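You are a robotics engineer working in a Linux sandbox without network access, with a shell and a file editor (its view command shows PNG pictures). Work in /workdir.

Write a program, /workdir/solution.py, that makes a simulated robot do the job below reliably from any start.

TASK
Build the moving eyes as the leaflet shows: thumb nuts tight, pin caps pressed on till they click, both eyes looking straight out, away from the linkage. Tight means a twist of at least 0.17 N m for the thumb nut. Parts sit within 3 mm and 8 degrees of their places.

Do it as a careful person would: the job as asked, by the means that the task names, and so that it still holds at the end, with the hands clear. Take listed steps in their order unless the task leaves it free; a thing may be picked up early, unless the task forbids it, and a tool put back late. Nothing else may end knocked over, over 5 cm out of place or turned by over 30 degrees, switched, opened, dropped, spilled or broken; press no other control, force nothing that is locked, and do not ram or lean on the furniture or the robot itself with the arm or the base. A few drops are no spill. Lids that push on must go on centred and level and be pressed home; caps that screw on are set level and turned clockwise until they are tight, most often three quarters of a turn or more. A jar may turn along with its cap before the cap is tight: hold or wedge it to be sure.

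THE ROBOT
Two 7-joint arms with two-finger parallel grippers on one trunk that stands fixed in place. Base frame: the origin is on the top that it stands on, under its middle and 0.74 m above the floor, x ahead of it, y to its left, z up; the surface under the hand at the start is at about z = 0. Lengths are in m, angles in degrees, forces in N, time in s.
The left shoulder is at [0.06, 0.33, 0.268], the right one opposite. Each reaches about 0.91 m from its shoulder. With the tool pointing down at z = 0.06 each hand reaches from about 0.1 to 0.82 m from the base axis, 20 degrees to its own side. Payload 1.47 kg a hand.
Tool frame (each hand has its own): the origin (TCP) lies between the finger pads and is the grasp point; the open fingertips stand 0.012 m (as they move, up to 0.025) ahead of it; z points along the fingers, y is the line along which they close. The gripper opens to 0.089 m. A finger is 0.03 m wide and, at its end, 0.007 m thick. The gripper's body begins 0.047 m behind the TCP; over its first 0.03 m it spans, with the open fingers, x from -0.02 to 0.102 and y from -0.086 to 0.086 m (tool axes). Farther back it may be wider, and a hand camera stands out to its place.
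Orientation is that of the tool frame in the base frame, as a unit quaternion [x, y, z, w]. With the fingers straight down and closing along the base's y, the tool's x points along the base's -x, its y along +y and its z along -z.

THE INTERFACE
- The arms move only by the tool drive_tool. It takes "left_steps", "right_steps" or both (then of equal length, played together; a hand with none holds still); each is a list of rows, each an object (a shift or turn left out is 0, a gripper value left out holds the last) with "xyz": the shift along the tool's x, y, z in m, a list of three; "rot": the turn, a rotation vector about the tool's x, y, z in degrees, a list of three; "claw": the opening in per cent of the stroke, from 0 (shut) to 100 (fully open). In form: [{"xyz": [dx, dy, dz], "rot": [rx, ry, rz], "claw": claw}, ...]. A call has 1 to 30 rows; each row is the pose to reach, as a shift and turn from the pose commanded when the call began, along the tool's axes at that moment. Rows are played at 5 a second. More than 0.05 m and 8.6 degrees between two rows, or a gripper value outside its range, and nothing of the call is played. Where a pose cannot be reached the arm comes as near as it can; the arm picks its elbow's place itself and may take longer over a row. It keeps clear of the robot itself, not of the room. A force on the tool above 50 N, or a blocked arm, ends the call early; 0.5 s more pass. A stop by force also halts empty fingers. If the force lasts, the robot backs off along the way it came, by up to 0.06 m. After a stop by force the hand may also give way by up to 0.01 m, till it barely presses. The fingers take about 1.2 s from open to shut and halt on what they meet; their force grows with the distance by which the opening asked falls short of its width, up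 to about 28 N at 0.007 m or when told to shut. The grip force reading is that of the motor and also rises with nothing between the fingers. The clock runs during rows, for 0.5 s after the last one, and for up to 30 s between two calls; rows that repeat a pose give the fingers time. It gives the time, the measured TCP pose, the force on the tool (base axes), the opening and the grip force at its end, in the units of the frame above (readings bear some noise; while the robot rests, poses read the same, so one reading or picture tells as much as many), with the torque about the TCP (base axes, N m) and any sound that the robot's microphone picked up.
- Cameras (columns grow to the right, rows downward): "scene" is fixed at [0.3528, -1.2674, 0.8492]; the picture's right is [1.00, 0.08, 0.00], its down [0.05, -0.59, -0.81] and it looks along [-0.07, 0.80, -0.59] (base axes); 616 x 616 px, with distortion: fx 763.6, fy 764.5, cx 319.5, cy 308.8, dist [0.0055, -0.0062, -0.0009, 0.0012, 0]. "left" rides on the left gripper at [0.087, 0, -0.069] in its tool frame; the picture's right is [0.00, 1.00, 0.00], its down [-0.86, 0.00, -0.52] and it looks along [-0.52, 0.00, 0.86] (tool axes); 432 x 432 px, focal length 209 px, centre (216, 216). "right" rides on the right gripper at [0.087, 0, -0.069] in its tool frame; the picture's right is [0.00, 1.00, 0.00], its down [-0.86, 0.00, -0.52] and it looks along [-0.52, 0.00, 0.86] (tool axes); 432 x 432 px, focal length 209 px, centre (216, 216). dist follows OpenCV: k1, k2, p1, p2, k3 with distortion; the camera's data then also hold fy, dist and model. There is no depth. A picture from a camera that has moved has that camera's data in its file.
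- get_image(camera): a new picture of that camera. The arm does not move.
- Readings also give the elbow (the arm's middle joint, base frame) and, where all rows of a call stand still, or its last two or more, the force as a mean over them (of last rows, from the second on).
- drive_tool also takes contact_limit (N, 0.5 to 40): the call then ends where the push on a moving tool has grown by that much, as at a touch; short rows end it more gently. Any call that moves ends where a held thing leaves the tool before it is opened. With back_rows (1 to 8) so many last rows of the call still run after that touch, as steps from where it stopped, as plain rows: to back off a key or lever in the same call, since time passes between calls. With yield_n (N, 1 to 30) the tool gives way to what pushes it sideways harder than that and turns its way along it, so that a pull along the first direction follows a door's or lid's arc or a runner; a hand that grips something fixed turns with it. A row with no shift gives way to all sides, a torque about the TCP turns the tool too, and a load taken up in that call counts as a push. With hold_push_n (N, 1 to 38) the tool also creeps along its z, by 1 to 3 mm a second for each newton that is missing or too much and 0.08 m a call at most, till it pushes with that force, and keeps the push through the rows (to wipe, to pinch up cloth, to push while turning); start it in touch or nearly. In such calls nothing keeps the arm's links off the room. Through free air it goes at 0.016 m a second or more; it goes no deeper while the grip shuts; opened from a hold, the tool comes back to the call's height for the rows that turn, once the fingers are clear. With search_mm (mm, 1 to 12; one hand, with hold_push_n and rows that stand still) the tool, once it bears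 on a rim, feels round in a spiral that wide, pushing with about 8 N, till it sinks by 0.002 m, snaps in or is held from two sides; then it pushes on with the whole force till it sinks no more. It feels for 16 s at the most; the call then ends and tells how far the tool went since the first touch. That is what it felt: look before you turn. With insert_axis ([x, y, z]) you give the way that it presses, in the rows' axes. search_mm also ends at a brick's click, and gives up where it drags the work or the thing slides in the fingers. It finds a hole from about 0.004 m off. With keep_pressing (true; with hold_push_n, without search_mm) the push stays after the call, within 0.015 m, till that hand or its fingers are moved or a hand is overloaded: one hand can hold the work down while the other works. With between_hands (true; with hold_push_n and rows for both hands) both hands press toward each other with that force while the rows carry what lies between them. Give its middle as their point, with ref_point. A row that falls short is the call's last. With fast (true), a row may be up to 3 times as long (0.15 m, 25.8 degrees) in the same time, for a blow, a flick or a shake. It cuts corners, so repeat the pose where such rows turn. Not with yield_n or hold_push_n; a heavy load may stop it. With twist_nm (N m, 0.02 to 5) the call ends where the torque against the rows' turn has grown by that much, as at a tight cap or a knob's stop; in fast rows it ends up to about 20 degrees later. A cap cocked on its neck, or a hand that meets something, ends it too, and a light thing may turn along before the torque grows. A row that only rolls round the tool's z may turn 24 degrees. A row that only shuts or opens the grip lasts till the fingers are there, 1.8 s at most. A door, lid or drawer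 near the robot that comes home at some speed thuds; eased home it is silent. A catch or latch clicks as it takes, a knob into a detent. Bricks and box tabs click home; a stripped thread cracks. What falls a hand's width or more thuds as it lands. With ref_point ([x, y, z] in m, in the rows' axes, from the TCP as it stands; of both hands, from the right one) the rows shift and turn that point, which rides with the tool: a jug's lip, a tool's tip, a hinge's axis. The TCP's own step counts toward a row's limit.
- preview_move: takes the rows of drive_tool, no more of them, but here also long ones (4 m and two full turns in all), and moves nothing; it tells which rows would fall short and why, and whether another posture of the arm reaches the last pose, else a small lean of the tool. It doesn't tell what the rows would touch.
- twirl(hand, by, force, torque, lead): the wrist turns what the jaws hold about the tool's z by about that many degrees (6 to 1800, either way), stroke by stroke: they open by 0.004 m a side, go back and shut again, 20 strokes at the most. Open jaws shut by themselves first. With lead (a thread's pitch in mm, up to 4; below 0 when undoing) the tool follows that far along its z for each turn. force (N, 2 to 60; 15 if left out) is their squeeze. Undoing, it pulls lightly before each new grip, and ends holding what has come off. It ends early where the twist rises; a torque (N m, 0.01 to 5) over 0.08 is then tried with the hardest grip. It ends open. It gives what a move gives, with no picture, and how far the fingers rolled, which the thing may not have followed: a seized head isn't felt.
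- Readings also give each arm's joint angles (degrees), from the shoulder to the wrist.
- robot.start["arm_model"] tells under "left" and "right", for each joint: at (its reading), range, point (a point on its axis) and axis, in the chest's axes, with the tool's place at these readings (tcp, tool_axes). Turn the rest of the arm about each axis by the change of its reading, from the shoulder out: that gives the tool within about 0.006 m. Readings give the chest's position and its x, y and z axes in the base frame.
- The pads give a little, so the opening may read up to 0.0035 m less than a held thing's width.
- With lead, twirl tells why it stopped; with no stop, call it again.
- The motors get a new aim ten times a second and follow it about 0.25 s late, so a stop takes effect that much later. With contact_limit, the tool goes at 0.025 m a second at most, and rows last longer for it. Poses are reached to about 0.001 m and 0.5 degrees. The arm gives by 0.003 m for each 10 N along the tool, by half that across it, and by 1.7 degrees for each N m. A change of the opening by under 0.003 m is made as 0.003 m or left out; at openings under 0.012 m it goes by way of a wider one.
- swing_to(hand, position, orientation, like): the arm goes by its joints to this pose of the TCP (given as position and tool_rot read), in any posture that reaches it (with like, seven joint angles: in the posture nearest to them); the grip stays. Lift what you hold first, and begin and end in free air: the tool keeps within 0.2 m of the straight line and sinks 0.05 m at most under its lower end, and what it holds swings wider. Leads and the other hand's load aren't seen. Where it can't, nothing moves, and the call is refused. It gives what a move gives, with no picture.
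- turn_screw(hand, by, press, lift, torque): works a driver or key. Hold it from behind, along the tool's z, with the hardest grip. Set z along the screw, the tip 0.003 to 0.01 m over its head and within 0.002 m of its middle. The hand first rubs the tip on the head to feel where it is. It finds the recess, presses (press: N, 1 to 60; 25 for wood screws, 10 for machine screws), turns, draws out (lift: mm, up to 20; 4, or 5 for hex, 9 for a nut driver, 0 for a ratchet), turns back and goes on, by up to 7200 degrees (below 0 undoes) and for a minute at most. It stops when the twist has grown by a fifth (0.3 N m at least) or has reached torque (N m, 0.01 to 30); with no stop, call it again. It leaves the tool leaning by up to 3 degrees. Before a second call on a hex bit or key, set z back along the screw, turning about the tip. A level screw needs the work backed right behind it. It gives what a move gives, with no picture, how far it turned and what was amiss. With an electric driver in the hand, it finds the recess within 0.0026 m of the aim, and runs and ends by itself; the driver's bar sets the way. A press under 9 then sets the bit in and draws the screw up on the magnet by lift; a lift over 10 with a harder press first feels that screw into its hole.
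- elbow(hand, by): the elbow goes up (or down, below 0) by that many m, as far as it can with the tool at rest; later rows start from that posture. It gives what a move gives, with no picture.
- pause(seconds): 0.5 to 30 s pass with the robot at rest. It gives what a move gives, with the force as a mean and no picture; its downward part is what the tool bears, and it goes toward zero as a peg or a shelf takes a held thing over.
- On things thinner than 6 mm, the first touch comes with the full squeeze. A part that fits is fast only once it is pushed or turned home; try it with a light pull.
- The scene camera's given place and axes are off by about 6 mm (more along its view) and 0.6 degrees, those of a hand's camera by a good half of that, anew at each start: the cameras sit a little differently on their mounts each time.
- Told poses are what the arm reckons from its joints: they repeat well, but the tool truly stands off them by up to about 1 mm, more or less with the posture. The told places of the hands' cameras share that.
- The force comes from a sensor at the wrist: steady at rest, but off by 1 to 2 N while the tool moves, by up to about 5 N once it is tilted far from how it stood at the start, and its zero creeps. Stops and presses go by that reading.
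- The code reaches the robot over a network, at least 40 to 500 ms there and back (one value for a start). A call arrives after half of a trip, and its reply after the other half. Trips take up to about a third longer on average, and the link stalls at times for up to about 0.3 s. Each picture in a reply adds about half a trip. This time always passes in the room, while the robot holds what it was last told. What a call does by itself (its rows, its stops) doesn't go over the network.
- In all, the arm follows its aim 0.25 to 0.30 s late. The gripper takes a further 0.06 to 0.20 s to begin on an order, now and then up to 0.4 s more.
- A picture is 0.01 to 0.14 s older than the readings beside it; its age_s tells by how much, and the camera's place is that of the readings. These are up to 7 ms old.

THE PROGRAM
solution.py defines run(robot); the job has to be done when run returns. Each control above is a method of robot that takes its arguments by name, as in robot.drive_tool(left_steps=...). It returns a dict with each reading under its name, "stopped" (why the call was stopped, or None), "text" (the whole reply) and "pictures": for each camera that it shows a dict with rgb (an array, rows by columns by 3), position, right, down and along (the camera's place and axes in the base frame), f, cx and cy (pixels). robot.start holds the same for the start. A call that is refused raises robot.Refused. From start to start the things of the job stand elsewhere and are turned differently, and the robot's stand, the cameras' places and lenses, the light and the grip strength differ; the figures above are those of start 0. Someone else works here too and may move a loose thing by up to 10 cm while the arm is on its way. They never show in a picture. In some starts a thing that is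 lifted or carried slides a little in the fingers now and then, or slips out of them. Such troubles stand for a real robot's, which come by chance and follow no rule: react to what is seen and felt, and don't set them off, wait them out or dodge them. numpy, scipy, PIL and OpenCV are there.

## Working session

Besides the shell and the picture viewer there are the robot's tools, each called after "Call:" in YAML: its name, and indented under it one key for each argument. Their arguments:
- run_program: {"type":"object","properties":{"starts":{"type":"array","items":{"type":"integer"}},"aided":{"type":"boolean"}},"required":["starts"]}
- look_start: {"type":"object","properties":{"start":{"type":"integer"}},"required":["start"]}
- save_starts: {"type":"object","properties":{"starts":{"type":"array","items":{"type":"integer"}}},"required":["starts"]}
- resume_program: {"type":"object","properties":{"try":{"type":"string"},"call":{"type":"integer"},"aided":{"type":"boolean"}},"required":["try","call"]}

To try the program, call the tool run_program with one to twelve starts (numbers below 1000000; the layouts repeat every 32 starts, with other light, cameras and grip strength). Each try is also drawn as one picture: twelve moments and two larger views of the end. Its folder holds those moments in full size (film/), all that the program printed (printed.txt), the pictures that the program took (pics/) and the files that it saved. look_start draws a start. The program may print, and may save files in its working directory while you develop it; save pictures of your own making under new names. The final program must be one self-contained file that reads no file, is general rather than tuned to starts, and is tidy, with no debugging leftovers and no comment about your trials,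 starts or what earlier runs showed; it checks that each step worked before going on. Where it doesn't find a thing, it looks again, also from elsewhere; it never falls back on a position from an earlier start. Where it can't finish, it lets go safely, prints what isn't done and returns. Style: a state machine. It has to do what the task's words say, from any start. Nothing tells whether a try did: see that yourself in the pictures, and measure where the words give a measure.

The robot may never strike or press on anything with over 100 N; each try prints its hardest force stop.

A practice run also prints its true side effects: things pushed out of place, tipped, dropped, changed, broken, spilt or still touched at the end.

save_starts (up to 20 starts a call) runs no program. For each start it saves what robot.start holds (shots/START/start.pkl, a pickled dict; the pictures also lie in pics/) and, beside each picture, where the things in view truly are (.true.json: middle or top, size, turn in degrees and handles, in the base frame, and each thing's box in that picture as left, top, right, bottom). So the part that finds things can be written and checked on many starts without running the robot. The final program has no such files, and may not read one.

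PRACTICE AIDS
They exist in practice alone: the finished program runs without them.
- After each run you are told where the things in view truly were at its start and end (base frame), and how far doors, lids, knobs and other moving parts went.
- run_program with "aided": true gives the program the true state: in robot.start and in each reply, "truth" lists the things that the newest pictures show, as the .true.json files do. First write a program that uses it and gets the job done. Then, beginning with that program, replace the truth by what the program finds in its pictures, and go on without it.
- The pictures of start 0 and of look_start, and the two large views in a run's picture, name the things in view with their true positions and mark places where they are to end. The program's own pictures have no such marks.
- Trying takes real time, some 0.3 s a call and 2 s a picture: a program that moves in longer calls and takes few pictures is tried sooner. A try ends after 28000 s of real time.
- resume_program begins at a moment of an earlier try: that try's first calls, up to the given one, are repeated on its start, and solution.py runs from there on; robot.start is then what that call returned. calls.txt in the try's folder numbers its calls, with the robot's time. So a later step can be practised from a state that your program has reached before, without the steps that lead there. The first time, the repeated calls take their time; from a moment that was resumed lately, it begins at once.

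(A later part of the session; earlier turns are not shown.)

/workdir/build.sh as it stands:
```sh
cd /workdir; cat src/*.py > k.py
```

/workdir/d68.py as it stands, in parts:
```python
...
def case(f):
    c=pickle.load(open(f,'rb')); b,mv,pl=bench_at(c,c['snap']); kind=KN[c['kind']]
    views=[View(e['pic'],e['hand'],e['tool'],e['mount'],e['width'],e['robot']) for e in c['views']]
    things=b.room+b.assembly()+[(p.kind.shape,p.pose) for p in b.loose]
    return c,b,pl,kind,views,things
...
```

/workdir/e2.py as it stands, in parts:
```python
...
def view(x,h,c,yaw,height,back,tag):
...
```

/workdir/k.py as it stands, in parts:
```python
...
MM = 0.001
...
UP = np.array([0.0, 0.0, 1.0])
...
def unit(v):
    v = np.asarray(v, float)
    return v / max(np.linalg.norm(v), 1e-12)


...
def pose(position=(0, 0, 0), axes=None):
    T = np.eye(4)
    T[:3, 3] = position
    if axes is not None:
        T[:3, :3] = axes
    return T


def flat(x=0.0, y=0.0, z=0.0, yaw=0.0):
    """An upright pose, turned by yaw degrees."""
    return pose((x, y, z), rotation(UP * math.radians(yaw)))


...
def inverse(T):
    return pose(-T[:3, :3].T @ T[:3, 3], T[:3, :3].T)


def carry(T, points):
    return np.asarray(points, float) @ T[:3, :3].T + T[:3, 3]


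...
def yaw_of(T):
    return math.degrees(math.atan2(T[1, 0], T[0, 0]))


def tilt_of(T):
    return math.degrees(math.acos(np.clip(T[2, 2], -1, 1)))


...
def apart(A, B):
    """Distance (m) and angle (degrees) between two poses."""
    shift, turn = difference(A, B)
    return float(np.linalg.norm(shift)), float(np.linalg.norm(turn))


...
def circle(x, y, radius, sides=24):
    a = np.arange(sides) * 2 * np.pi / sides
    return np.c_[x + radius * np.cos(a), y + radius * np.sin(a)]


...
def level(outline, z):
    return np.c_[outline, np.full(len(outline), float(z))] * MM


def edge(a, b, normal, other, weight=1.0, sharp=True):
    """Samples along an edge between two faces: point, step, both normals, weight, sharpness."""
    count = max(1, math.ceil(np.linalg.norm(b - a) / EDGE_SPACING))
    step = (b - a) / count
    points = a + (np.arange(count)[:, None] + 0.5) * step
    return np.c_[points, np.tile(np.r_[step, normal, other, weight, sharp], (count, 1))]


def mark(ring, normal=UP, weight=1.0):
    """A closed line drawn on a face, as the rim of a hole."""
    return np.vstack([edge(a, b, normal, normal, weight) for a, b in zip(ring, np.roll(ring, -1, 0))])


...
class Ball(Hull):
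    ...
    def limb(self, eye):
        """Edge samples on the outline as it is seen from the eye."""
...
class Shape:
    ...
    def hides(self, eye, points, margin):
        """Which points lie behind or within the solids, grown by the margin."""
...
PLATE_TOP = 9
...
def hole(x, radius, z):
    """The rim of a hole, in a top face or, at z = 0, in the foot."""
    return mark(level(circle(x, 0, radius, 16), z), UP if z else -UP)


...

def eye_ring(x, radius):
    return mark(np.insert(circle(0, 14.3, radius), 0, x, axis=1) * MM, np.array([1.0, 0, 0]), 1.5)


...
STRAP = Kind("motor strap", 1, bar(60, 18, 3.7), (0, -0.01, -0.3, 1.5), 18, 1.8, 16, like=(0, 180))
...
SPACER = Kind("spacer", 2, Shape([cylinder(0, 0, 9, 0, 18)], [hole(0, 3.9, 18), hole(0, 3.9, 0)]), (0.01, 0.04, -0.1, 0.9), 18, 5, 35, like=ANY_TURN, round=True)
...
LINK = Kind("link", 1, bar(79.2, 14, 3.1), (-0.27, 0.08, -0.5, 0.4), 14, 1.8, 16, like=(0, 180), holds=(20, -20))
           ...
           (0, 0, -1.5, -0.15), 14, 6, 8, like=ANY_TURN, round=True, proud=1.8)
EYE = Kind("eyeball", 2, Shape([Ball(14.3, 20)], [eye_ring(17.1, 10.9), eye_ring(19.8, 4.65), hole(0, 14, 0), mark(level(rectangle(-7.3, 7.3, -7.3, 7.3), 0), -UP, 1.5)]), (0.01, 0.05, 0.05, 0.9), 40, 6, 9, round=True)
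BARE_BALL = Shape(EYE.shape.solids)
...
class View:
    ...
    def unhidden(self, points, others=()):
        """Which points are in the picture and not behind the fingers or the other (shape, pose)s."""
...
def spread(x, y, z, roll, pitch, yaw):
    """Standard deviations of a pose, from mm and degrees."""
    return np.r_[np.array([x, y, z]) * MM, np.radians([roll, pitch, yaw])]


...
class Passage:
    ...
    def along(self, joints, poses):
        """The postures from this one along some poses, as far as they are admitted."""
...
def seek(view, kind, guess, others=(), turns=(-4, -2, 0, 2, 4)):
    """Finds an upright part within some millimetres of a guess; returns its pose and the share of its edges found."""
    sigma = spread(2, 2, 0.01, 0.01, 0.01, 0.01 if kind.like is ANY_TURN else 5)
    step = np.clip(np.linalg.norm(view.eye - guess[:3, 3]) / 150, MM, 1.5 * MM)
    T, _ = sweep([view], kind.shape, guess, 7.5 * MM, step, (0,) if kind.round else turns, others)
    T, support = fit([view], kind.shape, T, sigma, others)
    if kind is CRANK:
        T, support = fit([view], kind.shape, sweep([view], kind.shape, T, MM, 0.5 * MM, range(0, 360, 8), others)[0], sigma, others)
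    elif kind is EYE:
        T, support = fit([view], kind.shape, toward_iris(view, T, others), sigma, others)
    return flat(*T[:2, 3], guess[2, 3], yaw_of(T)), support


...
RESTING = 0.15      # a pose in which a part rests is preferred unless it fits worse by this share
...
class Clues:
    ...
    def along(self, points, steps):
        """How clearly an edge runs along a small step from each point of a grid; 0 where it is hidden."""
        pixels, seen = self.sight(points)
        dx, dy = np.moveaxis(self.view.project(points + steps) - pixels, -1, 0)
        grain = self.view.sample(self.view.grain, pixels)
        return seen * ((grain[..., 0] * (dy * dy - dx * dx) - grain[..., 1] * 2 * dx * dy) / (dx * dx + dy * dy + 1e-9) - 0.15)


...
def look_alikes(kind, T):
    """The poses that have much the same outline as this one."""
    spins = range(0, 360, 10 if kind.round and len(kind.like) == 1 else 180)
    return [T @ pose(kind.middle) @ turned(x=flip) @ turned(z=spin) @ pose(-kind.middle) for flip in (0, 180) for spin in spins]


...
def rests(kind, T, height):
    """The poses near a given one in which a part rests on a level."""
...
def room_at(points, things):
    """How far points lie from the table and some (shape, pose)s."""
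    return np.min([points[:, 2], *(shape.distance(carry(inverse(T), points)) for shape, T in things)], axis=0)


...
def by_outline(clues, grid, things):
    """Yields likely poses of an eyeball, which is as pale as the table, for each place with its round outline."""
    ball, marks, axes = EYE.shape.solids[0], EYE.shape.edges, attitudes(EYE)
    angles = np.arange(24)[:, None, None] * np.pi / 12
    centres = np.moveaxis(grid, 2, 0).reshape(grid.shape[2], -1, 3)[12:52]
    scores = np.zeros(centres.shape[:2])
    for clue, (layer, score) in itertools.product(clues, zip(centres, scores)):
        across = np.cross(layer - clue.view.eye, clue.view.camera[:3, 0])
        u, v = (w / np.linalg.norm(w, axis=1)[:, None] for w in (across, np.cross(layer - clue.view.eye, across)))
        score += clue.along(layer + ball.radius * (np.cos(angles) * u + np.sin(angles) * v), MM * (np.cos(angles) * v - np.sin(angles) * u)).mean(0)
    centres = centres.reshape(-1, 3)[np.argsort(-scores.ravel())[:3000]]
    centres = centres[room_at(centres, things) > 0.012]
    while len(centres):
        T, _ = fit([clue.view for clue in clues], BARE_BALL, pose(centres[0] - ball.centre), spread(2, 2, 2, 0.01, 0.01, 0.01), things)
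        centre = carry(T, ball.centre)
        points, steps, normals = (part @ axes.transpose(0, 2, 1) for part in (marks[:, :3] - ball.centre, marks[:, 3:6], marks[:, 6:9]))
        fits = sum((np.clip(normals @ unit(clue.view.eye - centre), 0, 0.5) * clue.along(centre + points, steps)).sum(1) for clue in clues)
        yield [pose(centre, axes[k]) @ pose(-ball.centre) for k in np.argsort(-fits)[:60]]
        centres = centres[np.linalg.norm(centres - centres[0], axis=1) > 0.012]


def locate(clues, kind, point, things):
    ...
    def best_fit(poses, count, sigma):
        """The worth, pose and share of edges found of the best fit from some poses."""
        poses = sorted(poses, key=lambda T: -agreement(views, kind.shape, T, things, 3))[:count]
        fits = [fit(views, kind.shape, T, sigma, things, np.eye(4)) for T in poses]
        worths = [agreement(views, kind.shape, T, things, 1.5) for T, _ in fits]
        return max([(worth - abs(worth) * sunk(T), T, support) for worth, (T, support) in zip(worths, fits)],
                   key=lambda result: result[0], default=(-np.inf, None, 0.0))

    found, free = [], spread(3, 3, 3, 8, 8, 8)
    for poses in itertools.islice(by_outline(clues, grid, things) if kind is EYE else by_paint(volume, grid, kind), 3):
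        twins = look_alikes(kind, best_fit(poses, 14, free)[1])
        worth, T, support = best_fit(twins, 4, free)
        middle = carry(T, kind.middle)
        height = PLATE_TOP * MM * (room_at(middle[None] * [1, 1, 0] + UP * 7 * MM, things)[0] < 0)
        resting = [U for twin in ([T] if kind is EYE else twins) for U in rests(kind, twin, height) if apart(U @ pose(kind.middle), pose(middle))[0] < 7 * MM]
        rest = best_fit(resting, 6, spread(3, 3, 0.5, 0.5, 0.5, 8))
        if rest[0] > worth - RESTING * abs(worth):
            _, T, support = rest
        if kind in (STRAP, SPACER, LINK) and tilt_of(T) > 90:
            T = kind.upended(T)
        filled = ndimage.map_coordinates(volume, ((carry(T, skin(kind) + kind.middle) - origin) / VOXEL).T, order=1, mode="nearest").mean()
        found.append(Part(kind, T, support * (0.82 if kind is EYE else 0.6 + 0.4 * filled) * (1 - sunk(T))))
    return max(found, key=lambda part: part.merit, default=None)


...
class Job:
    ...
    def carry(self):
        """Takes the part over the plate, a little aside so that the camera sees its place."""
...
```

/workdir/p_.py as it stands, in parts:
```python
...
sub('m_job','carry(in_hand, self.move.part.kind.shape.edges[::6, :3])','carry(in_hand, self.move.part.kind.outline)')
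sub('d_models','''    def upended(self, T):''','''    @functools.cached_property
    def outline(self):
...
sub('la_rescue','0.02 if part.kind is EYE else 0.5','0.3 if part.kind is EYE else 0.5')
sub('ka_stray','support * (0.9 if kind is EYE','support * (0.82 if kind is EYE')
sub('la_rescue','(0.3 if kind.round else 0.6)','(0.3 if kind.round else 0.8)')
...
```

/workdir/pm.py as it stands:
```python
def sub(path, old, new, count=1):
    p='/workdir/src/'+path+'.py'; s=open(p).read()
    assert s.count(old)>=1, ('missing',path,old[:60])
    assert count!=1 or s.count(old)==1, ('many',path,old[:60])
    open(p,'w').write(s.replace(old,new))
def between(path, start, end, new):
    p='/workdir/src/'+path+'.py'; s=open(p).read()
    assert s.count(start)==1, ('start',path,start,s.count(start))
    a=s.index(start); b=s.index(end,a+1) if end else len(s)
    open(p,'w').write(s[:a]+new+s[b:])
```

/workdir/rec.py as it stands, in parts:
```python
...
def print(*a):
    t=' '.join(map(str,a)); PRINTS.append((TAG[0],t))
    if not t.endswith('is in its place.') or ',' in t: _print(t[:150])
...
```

View /workdir/tmp/a.png

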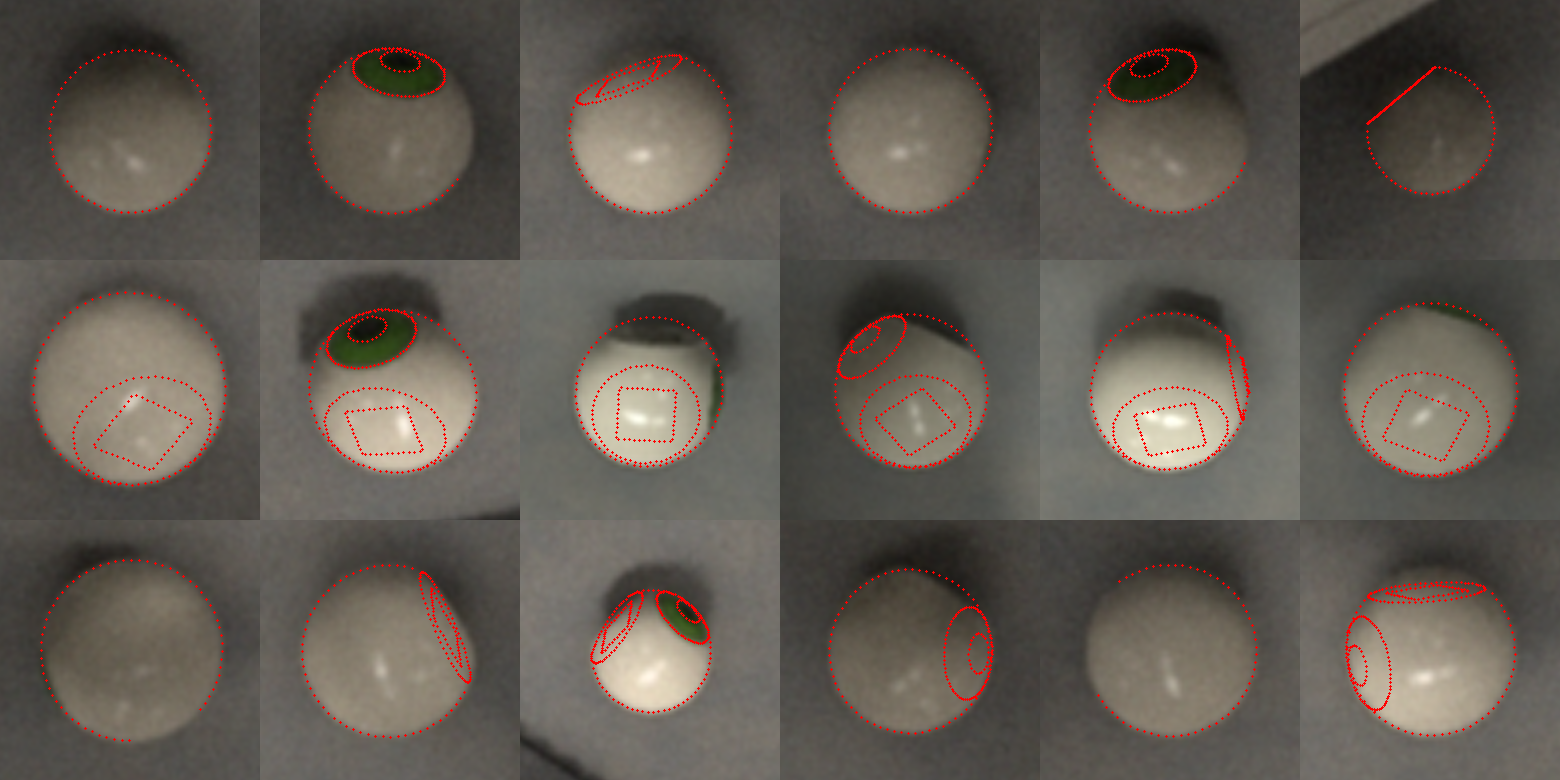

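```bash
cd /workdir && python3 - <<'E'
from pm import *
sub('d_models','''def eye_ring(x, radius):''','''def eye_rim(radius, centre):
    """The edge between the ball and its flat foot."""
    ring = level(circle(0, 0, radius), 0)
    return np.vstack([edge(a, b, -UP, unit((a + b) / 2 - UP * centre * MM)) for a, b in zip(ring, np.roll(ring, -1, 0))])


def eye_ring(x, radius):''')
sub('d_models','hole(0, 14, 0), mark(','eye_rim(14, 14.3), mark(')
sub('ka_stray','''        points, steps, normals = (part @ axes.transpose(0, 2, 1) for part in (marks[:, :3] - ball.centre, marks[:, 3:6], marks[:, 6:9]))
        fits = sum((np.clip(normals @ unit(clue.view.eye - centre), 0, 0.5) * clue.along(centre + points, steps)).sum(1) for clue in clues)
''','''        points, steps, *normals = (part @ axes.transpose(0, 2, 1) for part in np.hsplit(marks[:, :12] - np.r_[ball.centre, [0] * 9], 4))
        facing = [np.clip(np.max(normals @ unit(clue.view.eye - centre), axis=0) - 0.1, 0, 0.3) for clue in clues]
        fits = sum((shown * (clue.along(centre + points, steps) - 0.15)).sum(1) for clue, shown in zip(clues, facing))
''')
sub('ka_stray','for k in np.argsort(-fits)[:60]]','for k in np.argsort(-fits)[:14]]')
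between('ka_stray','        twins = look_alikes(kind, best_fit(poses, 14, free)[1])','        if kind in (STRAP, SPACER, LINK) and tilt_of(T) > 90:','''        worth, T, support = best_fit(poses, 14, free)
        middle = carry(T, kind.middle)
        height = PLATE_TOP * MM * (room_at(middle[None] * [1, 1, 0] + UP * 7 * MM, things)[0] < 0)
        if kind is not EYE:
            twins = look_alikes(kind, T)
            worth, T, support = best_fit(twins, 4, free)
            resting = [U for twin in twins for U in rests(kind, twin, height) if apart(U @ pose(kind.middle), pose(middle))[0] < 7 * MM]
            rest = best_fit(resting, 6, lying)
            _, T, support = rest if rest[0] > worth - RESTING * abs(worth) else (worth, T, support)
        elif (centre := carry(T, kind.shape.solids[0].centre))[2] < height + 17.7 * MM:
            _, T, support = best_fit([flat(*centre[:2], height, yaw) for yaw in range(0, 360, 10)], 4, lying)
''')
sub('ka_stray','found, free = [], spread(3, 3, 3, 8, 8, 8)','found, free, lying = [], spread(3, 3, 3, 8, 8, 8), spread(3, 3, 0.5, 0.5, 0.5, 8)')
sub('ka_stray','''    if kind is EYE:
        return [flat(*carry(T, kind.middle)[:2], height, yaw_of(T))]
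''','')
E
sh build.sh; python3 d68.py v4 eyeball 2>&1 | cut -c1-600; python3 - <<'E'
from d68 import *
c,b,pl,kind,views,things=case('tmp/loc/040_start33_13.pkl'); T=flat(.257,.066,0.001,-36)
for v in views:
    eye=carry(inverse(T),v.eye); s=kind.shape.solids[0].limb(eye); print(len(s),v.unhidden(carry(T,s[:,:3])).sum(),v.unhidden(carry(T,s[:,:3]),things).sum(),(~kind.shape.hides(eye,s[:,:3],-.12*MM)).sum())
print([(n,T[:3,3]) for n,T,_,_ in c['snap']['loose']])
E
```

```text
present 48 good 47 good&sure 44 bad&sure 1 time 13.0
028_start20_173   eyeball     z26 t0    -> m0.50 d0.7 t0
028_start20_176   eyeball     z26 t0    -> m0.49 d1.0 t0
040_start33_37    eyeball     z17 t0    -> m0.42 d0.9 t0
040_start33_71    eyeball     z20 t52   -> m0.56 d4.3 t60
absent [('8_start20_202', 'eyeba', np.float64(0.42)), ('8_start20_214', 'eyeba', np.float64(0.37)), ('5_start33_240', 'eyeba', np.float64(0.37)), ('5_start35_193', 'eyeba', np.float64(0.33)), ('5_start35_241', 'eyeba', np.float64(0.31)), ('5_start36_225', 'eyeba', np.float64(0.4)), ('5_start36_228', 'eyeba', np.float64(0.36)), ('7_start35_27', 'eyeba', np.float64(0.32)), ('0_start33_104', 'eyeba', np.float64(0.32)), ('0_start33_107', 'eyeba', np.float64(0.3)), ('0_start33_33', 'eyeba', np.float64(0.36))] 16
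72 72 72 72
72 72 72 72
72 72 72 72
[('motor strap', array([0.444, 0.04 , 0.   ])), ('motor strap', array([0.478, 0.005, 0.   ]))]
```

```bash
cd /workdir; ls; wc -l src/*.py k.py; cat build.sh mk.sh; ls runs | tail -30
```

```text
__pycache__
build.sh
d1.py
d10.py
d11.py
d12.py
d13.py
d14.py
d15.py
d16.py
d17.py
d18.py
d19.py
d2.py
d20.py
d21.py
d22.py
d23.py
d24.py
d25.py
d26.py
d27.py
d28.py
d29.py
d3.py
d30.py
d31.py
d32.py
d33.py
d34.py
d35.py
d36.py
d37.py
d38.py
d39.py
d4.py
d40.py
d41.py
d42.py
d43.py
d44.py
d45.py
d46.py
d47.py
d48.py
d49.py
d5.py
d50.py
d51.py
d52.py
d53.py
d54.py
d55.py
d56.py
d57.py
d58.py
d59.py
d6.py
d60.py
d61.py
d62.py
d63.py
d64.py
d65.py
d66.py
d67.py
d68.py
d69.py
d7.py
d70.py
d71.py
d72.py
d73.py
d8.py
d9.py
dev.py
drop.py
e1.py
e10.py
e11.py
e12.py
e13.py
e2.py
e3.py
e4.py
e5.py
e6.py
e7.py
e8.py
e9.py
err.py
err_lib.py
ev.py
fake.py
ins.py
k.py
lib0.py
m1.py
m2.py
m3.py
m4.py
m5.py
mk.sh
mkexp.py
mkres.py
p_.py
pics
pm.py
quiet.txt
rec.py
rec_job.py
rec_plain.py
runs
shots
show.py
solution.py
src
start0
t.py
tile.py
tmp
truth.py
x1.py
xlib.py
   105 src/a_base.py
   116 src/b_arm.py
   162 src/c_shapes.py
   178 src/d_models.py
   230 src/e_vision.py
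    62 src/f_room.py
   140 src/g_rig.py
   193 src/h_motion.py
    86 src/i_find.py
   157 src/j_table.py
   170 src/k_bench.py
   272 src/ka_stray.py
   299 src/l_plan.py
   164 src/la_rescue.py
   711 src/m_job.py
  3045 k.py
  6090 total
cd /workdir; cat src/*.py > k.py
cd /workdir; cat src/*.py > k.py; cat k.py rec.py "$@" > solution.py; python3 -m py_compile solution.py
028_start31
028_start5
029_start30
030_start30
031_start32
031_start34
031_start47
031_start48
031_start49
031_start50
031_start52
031_start58
031_start59
031_start60
031_start61
031_start62
032_start48
033_start48
034_start48
035_start33
035_start35
035_start36
035_start37
035_start48
035_start62
036_start35
037_start35
038_start48
039_start48
040_start33
```

```bash
cd /workdir; sed -n 1,330p src/m_job.py
```

```text
# ---------------------------------------------------------------- the job

TIGHT = 0.25            # N m
THREAD_PITCH = 1.0      # mm
MOST_PRESS = 44.0       # N
TRIES_PER_STEP = 20
LOOKS_PER_SEARCH = 14
PROBES = ((0, 0, 0), (0.8, 0, 0), (-0.8, 0, 0), (0, 0.7, 0), (0, -0.7, 0), (0, 0, 1), (0, 0, -1), (1.6, 0, 0), (-1.6, 0, 0),
          (0.8, 0.7, 0), (-0.8, -0.7, 0), (0.8, -0.7, 0), (-0.8, 0.7, 0))      # mm along and across the fingers, degrees
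SLIDES = (*itertools.product((0, -3, 3), (0, 3, 6)), (-6, 0), (6, 0))          # mm along the tool's x and z


class GiveUp(Exception):
    """The job cannot be finished."""


State = enum.Enum("State", "ORIENT FIND_PLATE CALIBRATE REVIEW SURVEY CHOOSE SEARCH APPROACH GRASP SET_DOWN CARRY AIM INSERT "
                           "RUN_DOWN RELEASE PRESS VERIFY TIGHTEN RECOVER HUNT RESCUE DRAG RESUME INSPECT RETIRE END")


class Job:
    """The state machine: each state is the method of its name and returns the next state."""

    def __init__(self, robot):
        self.rig = Rig(robot)
        self.mover = Mover(self.rig)
        self.bench = self.planner = self.scout = None
        self.first_views = []
        self.uncalibrated = list(HANDS)
        self.move = self.in_hand = self.missing = None
        self.slack_nuts = [step.name for step in STEPS if step.kind is NUT]
        self.tries = self.looks = self.insertions = self.presses = 0
        self.nut_gap = NUT.proud
        self.doubtful, self.doubts = False, collections.Counter()

    def run(self):
        state = State.ORIENT
        while state is not State.END:
            try:
                state = getattr(self, state.name.lower())()
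            except Trouble as trouble:
                print(f"{self.step.name if self.step else 'end'}, {state.name.lower()}: {trouble}")
                if isinstance(trouble, NoWay) and self.planner:
                    self.planner.failures.append((trouble.hand, trouble.goal))
                self.tries += 1
                state = State.RECOVER if self.tries <= TRIES_PER_STEP + 3 else State.RETIRE
            except GiveUp as reason:
                print(f"Giving up: {reason}.")
                state = State.RETIRE
        undone = [step.name for step in STEPS if self.bench is None or step.name not in self.bench.fitted]
        print("Not done: " + ", ".join(undone) + "." if undone else "The moving eyes are built.")

    # ------------------------------------------------------------ helpers

    @property
    def step(self):
        """The first step of the leaflet that is not done."""
        return next((step for step in STEPS if self.bench is None or step.name not in self.bench.fitted), None)

    @property
    def hand(self):
        return self.move.hand

    @property
    def tool(self):
        return self.rig.tool(self.hand)

    def held(self):
        """The part in the hand as a list of (shape, pose)."""
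        return [] if self.in_hand is None else [(self.move.part.kind.shape, self.tool @ self.in_hand)]

    def hold(self, in_hand):
        """Notes the pose of the part in the tool's frame, or None for an empty hand."""
        self.in_hand = in_hand
        points = [] if in_hand is None else carry(in_hand, self.move.part.kind.outline)
        self.mover.loads[self.hand] = np.reshape(points, (-1, 3))

    def travel(self, hand, goal, *onward):
        self.mover.room, self.mover.clutter, self.mover.work = self.bench.room, self.bench.clutter(), self.bench.assembly()
        self.mover.travel(hand, goal, *onward)

    def reach_for(self, move):
        """Brings the hand before a part, with the fingers open as far as it needs."""
        if self.rig.width(move.hand) > move.opening + 3 * MM:
            self.rig.grip(move.hand, move.opening)
        self.travel(move.hand, backed(move.pick, APPROACH), move.pick)
        if self.rig.width(move.hand) < move.opening - 1.5 * MM:
            self.rig.grip(move.hand, move.opening)

    def look_round(self, hand):
        """Takes a picture and learns from it what lies on the table."""
        view = self.rig.look(hand)
        if self.bench.plate is not None and hand not in self.uncalibrated and visible_share(view, self.bench.plate, self.bench.room) > 0.6:
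            self.bench.follow_plate([view], self.held())
        shown = self.bench.take_in(view, self.held())
        self.scout.note(view)
        if self.missing:
            self.missing.note(view)
        self.mover.room = self.bench.room
        return view, shown

    def look_from(self, hand, T):
        """Looks round from a pose with the fingers wide open; None if the hand does not get there."""
        try:
            self.travel(hand, T)
        except NoWay:
            return None
        if self.rig.width(hand) < 0.8 * STROKE:
            self.rig.grip(hand, STROKE)
        return self.look_round(hand)[0]

    def look_at(self, point):
        """Views of a point from up to three sides."""
        options, views = self.scout.close_ups(point), []

        def worth(option):
            hand, T, sight, worth = option
            fresh = min((np.linalg.norm(sight - unit(point - view.eye)) for view in views), default=0.0)
            return worth + min(fresh, 0.9) - 0.3 * apart(self.rig.tool(hand), T)[0]

        for _ in range(9):
            if options and len(views) < 3:
                options.sort(key=worth)
                hand, T, *_ = options.pop()
                views += filter(None, [self.look_from(hand, T)])
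        return views

    def explore(self, least=0.0):
        """Looks from the most telling station that a hand gets to; None if there is none."""
        while station := self.scout.next_station(least):
            if view := self.look_from(*station):
                return view
        return None

    def lower(self, goal, limit, pace=3 * MM, via=()):
        """Moves gently toward a pose until it is reached or the push has grown by the limit; tells whether it touched."""
        pace = max(pace, apart(self.tool, goal)[0] / 25)
        rows = self.rig.rows(self.hand, [*via, *between([self.tool, *via][-1], goal, pace), goal])
        if self.rig.drive(self.hand, rows, contact_limit=limit)["stopped"]:
            self.check_held()
            return True
        if apart(self.tool, goal)[0] > 4 * MM:
            raise NoWay(self.hand, goal)
        return False

    def close_in(self, goal):
        """Brings the open fingers gently round a part."""
        if self.lower(goal, 6) and apart(self.tool, goal)[0] > 2.5 * MM:
            self.planner.failures.append((self.hand, goal))
            raise Trouble("the fingers met something on the way down")

    def rise(self, height):
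        self.rig.line(self.hand, raised(self.tool, height))

    def back_off(self, distance):
        self.rig.line(self.hand, backed(self.tool, distance), 0.025, rest=0)

    def holding(self):
        return self.in_hand is not None and self.rig.width(self.hand) > self.move.width - SQUEEZE + 3.5 * MM

    def check_held(self):
        if self.in_hand is not None and not self.holding():
            raise Trouble(f"the {self.move.part.kind.name} is no longer in the hand")

    def squeeze(self):
        """Shuts the fingers on the part; opens them again if what they meet has not its width."""
        self.rig.grip(self.hand, self.move.width - SQUEEZE)
        width = self.rig.width(self.hand)
        if abs(width - self.move.width + MM) > 3.4 * MM:
            self.let_go(self.tool[:3, 3])
            raise Trouble(f"the fingers shut to {width / MM:.1f} mm")

    def let_go(self, point):
        """Opens the fingers. The part counts as missing near a point until it has been seen again."""
        self.hold(None)
        self.missing = Hunt(self.bench, self.move.part.kind, point)
        self.rig.grip(self.hand, max(self.move.width + RELEASE_OPENING, self.rig.width(self.hand) + 4 * MM))

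    def seat(self):
        """The place of the part in the hand, in the base frame."""
        return self.bench.plate @ self.bench.seat(self.step) @ turned(z=self.move.seat_turn)

    def seated_tool(self, turn=0.0):
        """The tool's pose with the held part in its place."""
        seat = self.seat()
        return flat(*seat[:3, 3], yaw_of(seat) + turn) @ inverse(self.in_hand)

    # ------------------------------------------------------------ getting to know the bench

    def orient(self):
        """Finds the plane of the leaflets, and with it the wall, from small steps of both cameras."""
        points = np.zeros((0, 3))
        for roll in (0, 70, 70, 70):
            for hand in HANDS:
                start = self.rig.tool(hand)
                if roll:
                    start = start @ turned(z=-roll * np.sign(self.rig.robot.start[hand + "_joint angles"][6]))
                    start = pose(self.first_views[3 * HANDS.index(hand)].tool[:3, 3], start[:3, :3])
                    self.rig.line(hand, start)
                back = unit((self.rig.arms[hand].shoulder - start[:3, 3]) * [1, 1, 0])
                views = [self.rig.look(hand)]
                for k in (1, 2):
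                    self.rig.line(hand, pose(k * (0.022 * back + 0.015 * UP)) @ start)
                    views.append(self.rig.look(hand))
                points = np.vstack([points, corner_points(views)])
                self.first_views += views
            floor, count = leaning_plane(points, np.arange(-200, 20, 0.5), 5 * MM)
            if count >= 25:
                break
        else:
            raise GiveUp("the leaflet is not to be seen")
        self.first_views = self.first_views[2::3]
        self.lay_out(floor, None)
        return State.FIND_PLATE

    def lay_out(self, floor, plate):
        """Starts the picture of the bench afresh from the first views."""
        tints = {hand: table_tint([view for view in self.first_views if view.hand == hand], floor) for hand in HANDS}
        self.bench = Bench(floor, tints, [np.zeros(3)] + [arm.shoulder for arm in self.rig.arms.values()])
        self.bench.plate, self.mover.room = plate, self.bench.room
        self.planner, self.scout = Planner(self.mover, self.bench), Scout(self.mover, self.bench)

    def find_plate(self):
        """Looks for the plate, in the first pictures and then from elsewhere."""
        views = self.first_views if self.bench.plate is None else []
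        looks = itertools.chain(views, (self.explore() for _ in range(LOOKS_PER_SEARCH)))
        found = (find_plate(view, self.bench.room, self.bench.fitted.values()) for view in looks if view)
        self.bench.plate = next((T for T in found if T is not None), None)
        if self.bench.plate is None:
            raise GiveUp("the plate is not to be seen")
        for view in views:
            self.bench.take_in(view)
        return State.CALIBRATE if self.uncalibrated else State.CHOOSE

    def calibrate(self):
        """Learns how a hand's camera sits on its mount by looking at the plate from several sides."""
        hand, centre = self.uncalibrated[0], self.bench.plate[:3, 3]
        arm, views = self.rig.arms[hand], []
        radius, bearing = arm.polar(centre)
        middle = flat(*arm.shoulder[:2], 0, bearing) @ flat(np.clip(radius, 0.3, 0.62))
        rolls = np.array([45, 135, 225, 315])[::1 if self.rig.joints(hand)[6] > 0 else -1]
        for roll, (ahead, aside, height) in zip(rolls, ((-0.03, 0.07, 0.23), (0.03, 0, 0.14), (-0.03, -0.07, 0.21), (0.03, 0, 0.13))):
            for shift, turn, lift in itertools.product((0, 0.06, 0.12), (0, 25, -25), (0, 0.06)):
                T = middle @ flat(yaw=roll + turn) @ downward(ahead + shift, aside, height + lift)
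                if self.planner.comfort(hand, T, STROKE, self.bench.clutter(), 0.03) > 0.3:
                    with contextlib.suppress(NoWay):
                        self.travel(hand, T)
                        views.append(self.look_round(hand)[0])
                        break
        views = [view for view in views if visible_share(view, self.bench.plate, self.bench.room) > 0.5]
        if len(views) >= 2:
            mount, plate, support = calibrate(views, self.bench.plate, self.bench.room)
            if support < 0.7 - 0.05 * self.tries:
                self.tries += 1
                if self.tries > 5:
                    raise GiveUp("the plate does not look as it should")
                return State.FIND_PLATE
            self.rig.mounts[hand], self.bench.plate = mount, plate
            self.first_views += views
        self.uncalibrated.remove(hand)
        return State.CALIBRATE if self.uncalibrated else State.REVIEW

    def review(self):
        """Goes through the pictures taken so far once more, now that the cameras' mounts are known."""
        for view in self.first_views:
            view.mount = self.rig.mounts[view.hand]
        self.lay_out(foot_line(self.first_views, self.bench.tints, self.bench.floor), self.bench.plate)
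        for view in self.first_views:
            self.bench.take_in(view)
            self.scout.note(view)
        return State.SURVEY

    def survey(self):
        """Looks over the table until little of it is unseen."""
        return State.SURVEY if self.explore(least=5.0) else State.CHOOSE

    # ------------------------------------------------------------ fetching a part

    def choose(self):
        """Picks a part, a hand and a grasp for the next step."""
        if self.tries > TRIES_PER_STEP:
            raise GiveUp("too many tries have failed")
        if self.missing:
            return State.HUNT
        if self.doubtful:
            return State.INSPECT
        if self.step is None:
            return State.RETIRE
        if self.slack_nuts and all(name in self.bench.fitted for name in self.slack_nuts):
            return State.TIGHTEN
        self.move = self.planner.choose(self.step)
        return State.APPROACH if self.move else State.SEARCH

    def search(self):
        """Looks again from elsewhere for a part that is missing or seems out of reach."""
        self.looks += 1
        seen = [part for part in self.bench.loose if part.kind is self.step.kind]
        for part in seen:
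            self.scout.doubt(part.pose[:3, 3], 0.08)
        if self.looks == LOOKS_PER_SEARCH // 2 and not seen:
            self.missing = Hunt(self.bench, self.step.kind, self.bench.plate[:3, 3])
        elif self.looks > LOOKS_PER_SEARCH or not self.explore():
            raise GiveUp(f"no {self.step.kind.name} was found within reach")
        return State.CHOOSE

    def sight(self, view, part, least):
        """Measures the part to be taken from near by; returns by what distance and angle it differs from the plan."""
        planned, kind = self.move.part.pose, part.kind
        T, support = seek(view, kind, part.pose, self.bench.assembly())
        if part not in self.bench.loose or support < least:
            self.bench.loose = [known for known in self.bench.loose if known is not part]
            self.scout.doubt(planned[:3, 3], 0.12)
            raise Trouble(f"the {kind.name} is not where it was")
        if kind in (NUT, CAP, EYE) and on_its_head(view, kind, T, self.bench.assembly()):
            self.bench.loose.remove(part)
            self.missing = Hunt(self.bench, kind, T[:3, 3])
            raise Trouble(f"the {kind.name} does not stand upright")
        part.pose = flat(*T[:3, 3], yaw_of(planned) + kind.askew(T, planned))
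        self.move.part = part
        return apart(part.pose, planned)

    def approach(self):
        """Goes over the part and makes sure that it still lies there."""
        move, part, kind = self.move, self.move.part, self.move.part.kind
        self.reach_for(move)
        view, shown = self.look_round(self.hand)
        seen = next((seen for seen in shown if seen.kind is kind and apart(seen.pose, part.pose)[0] < 0.02), part)
        distance, angle = self.sight(view, seen, 0.5)
```

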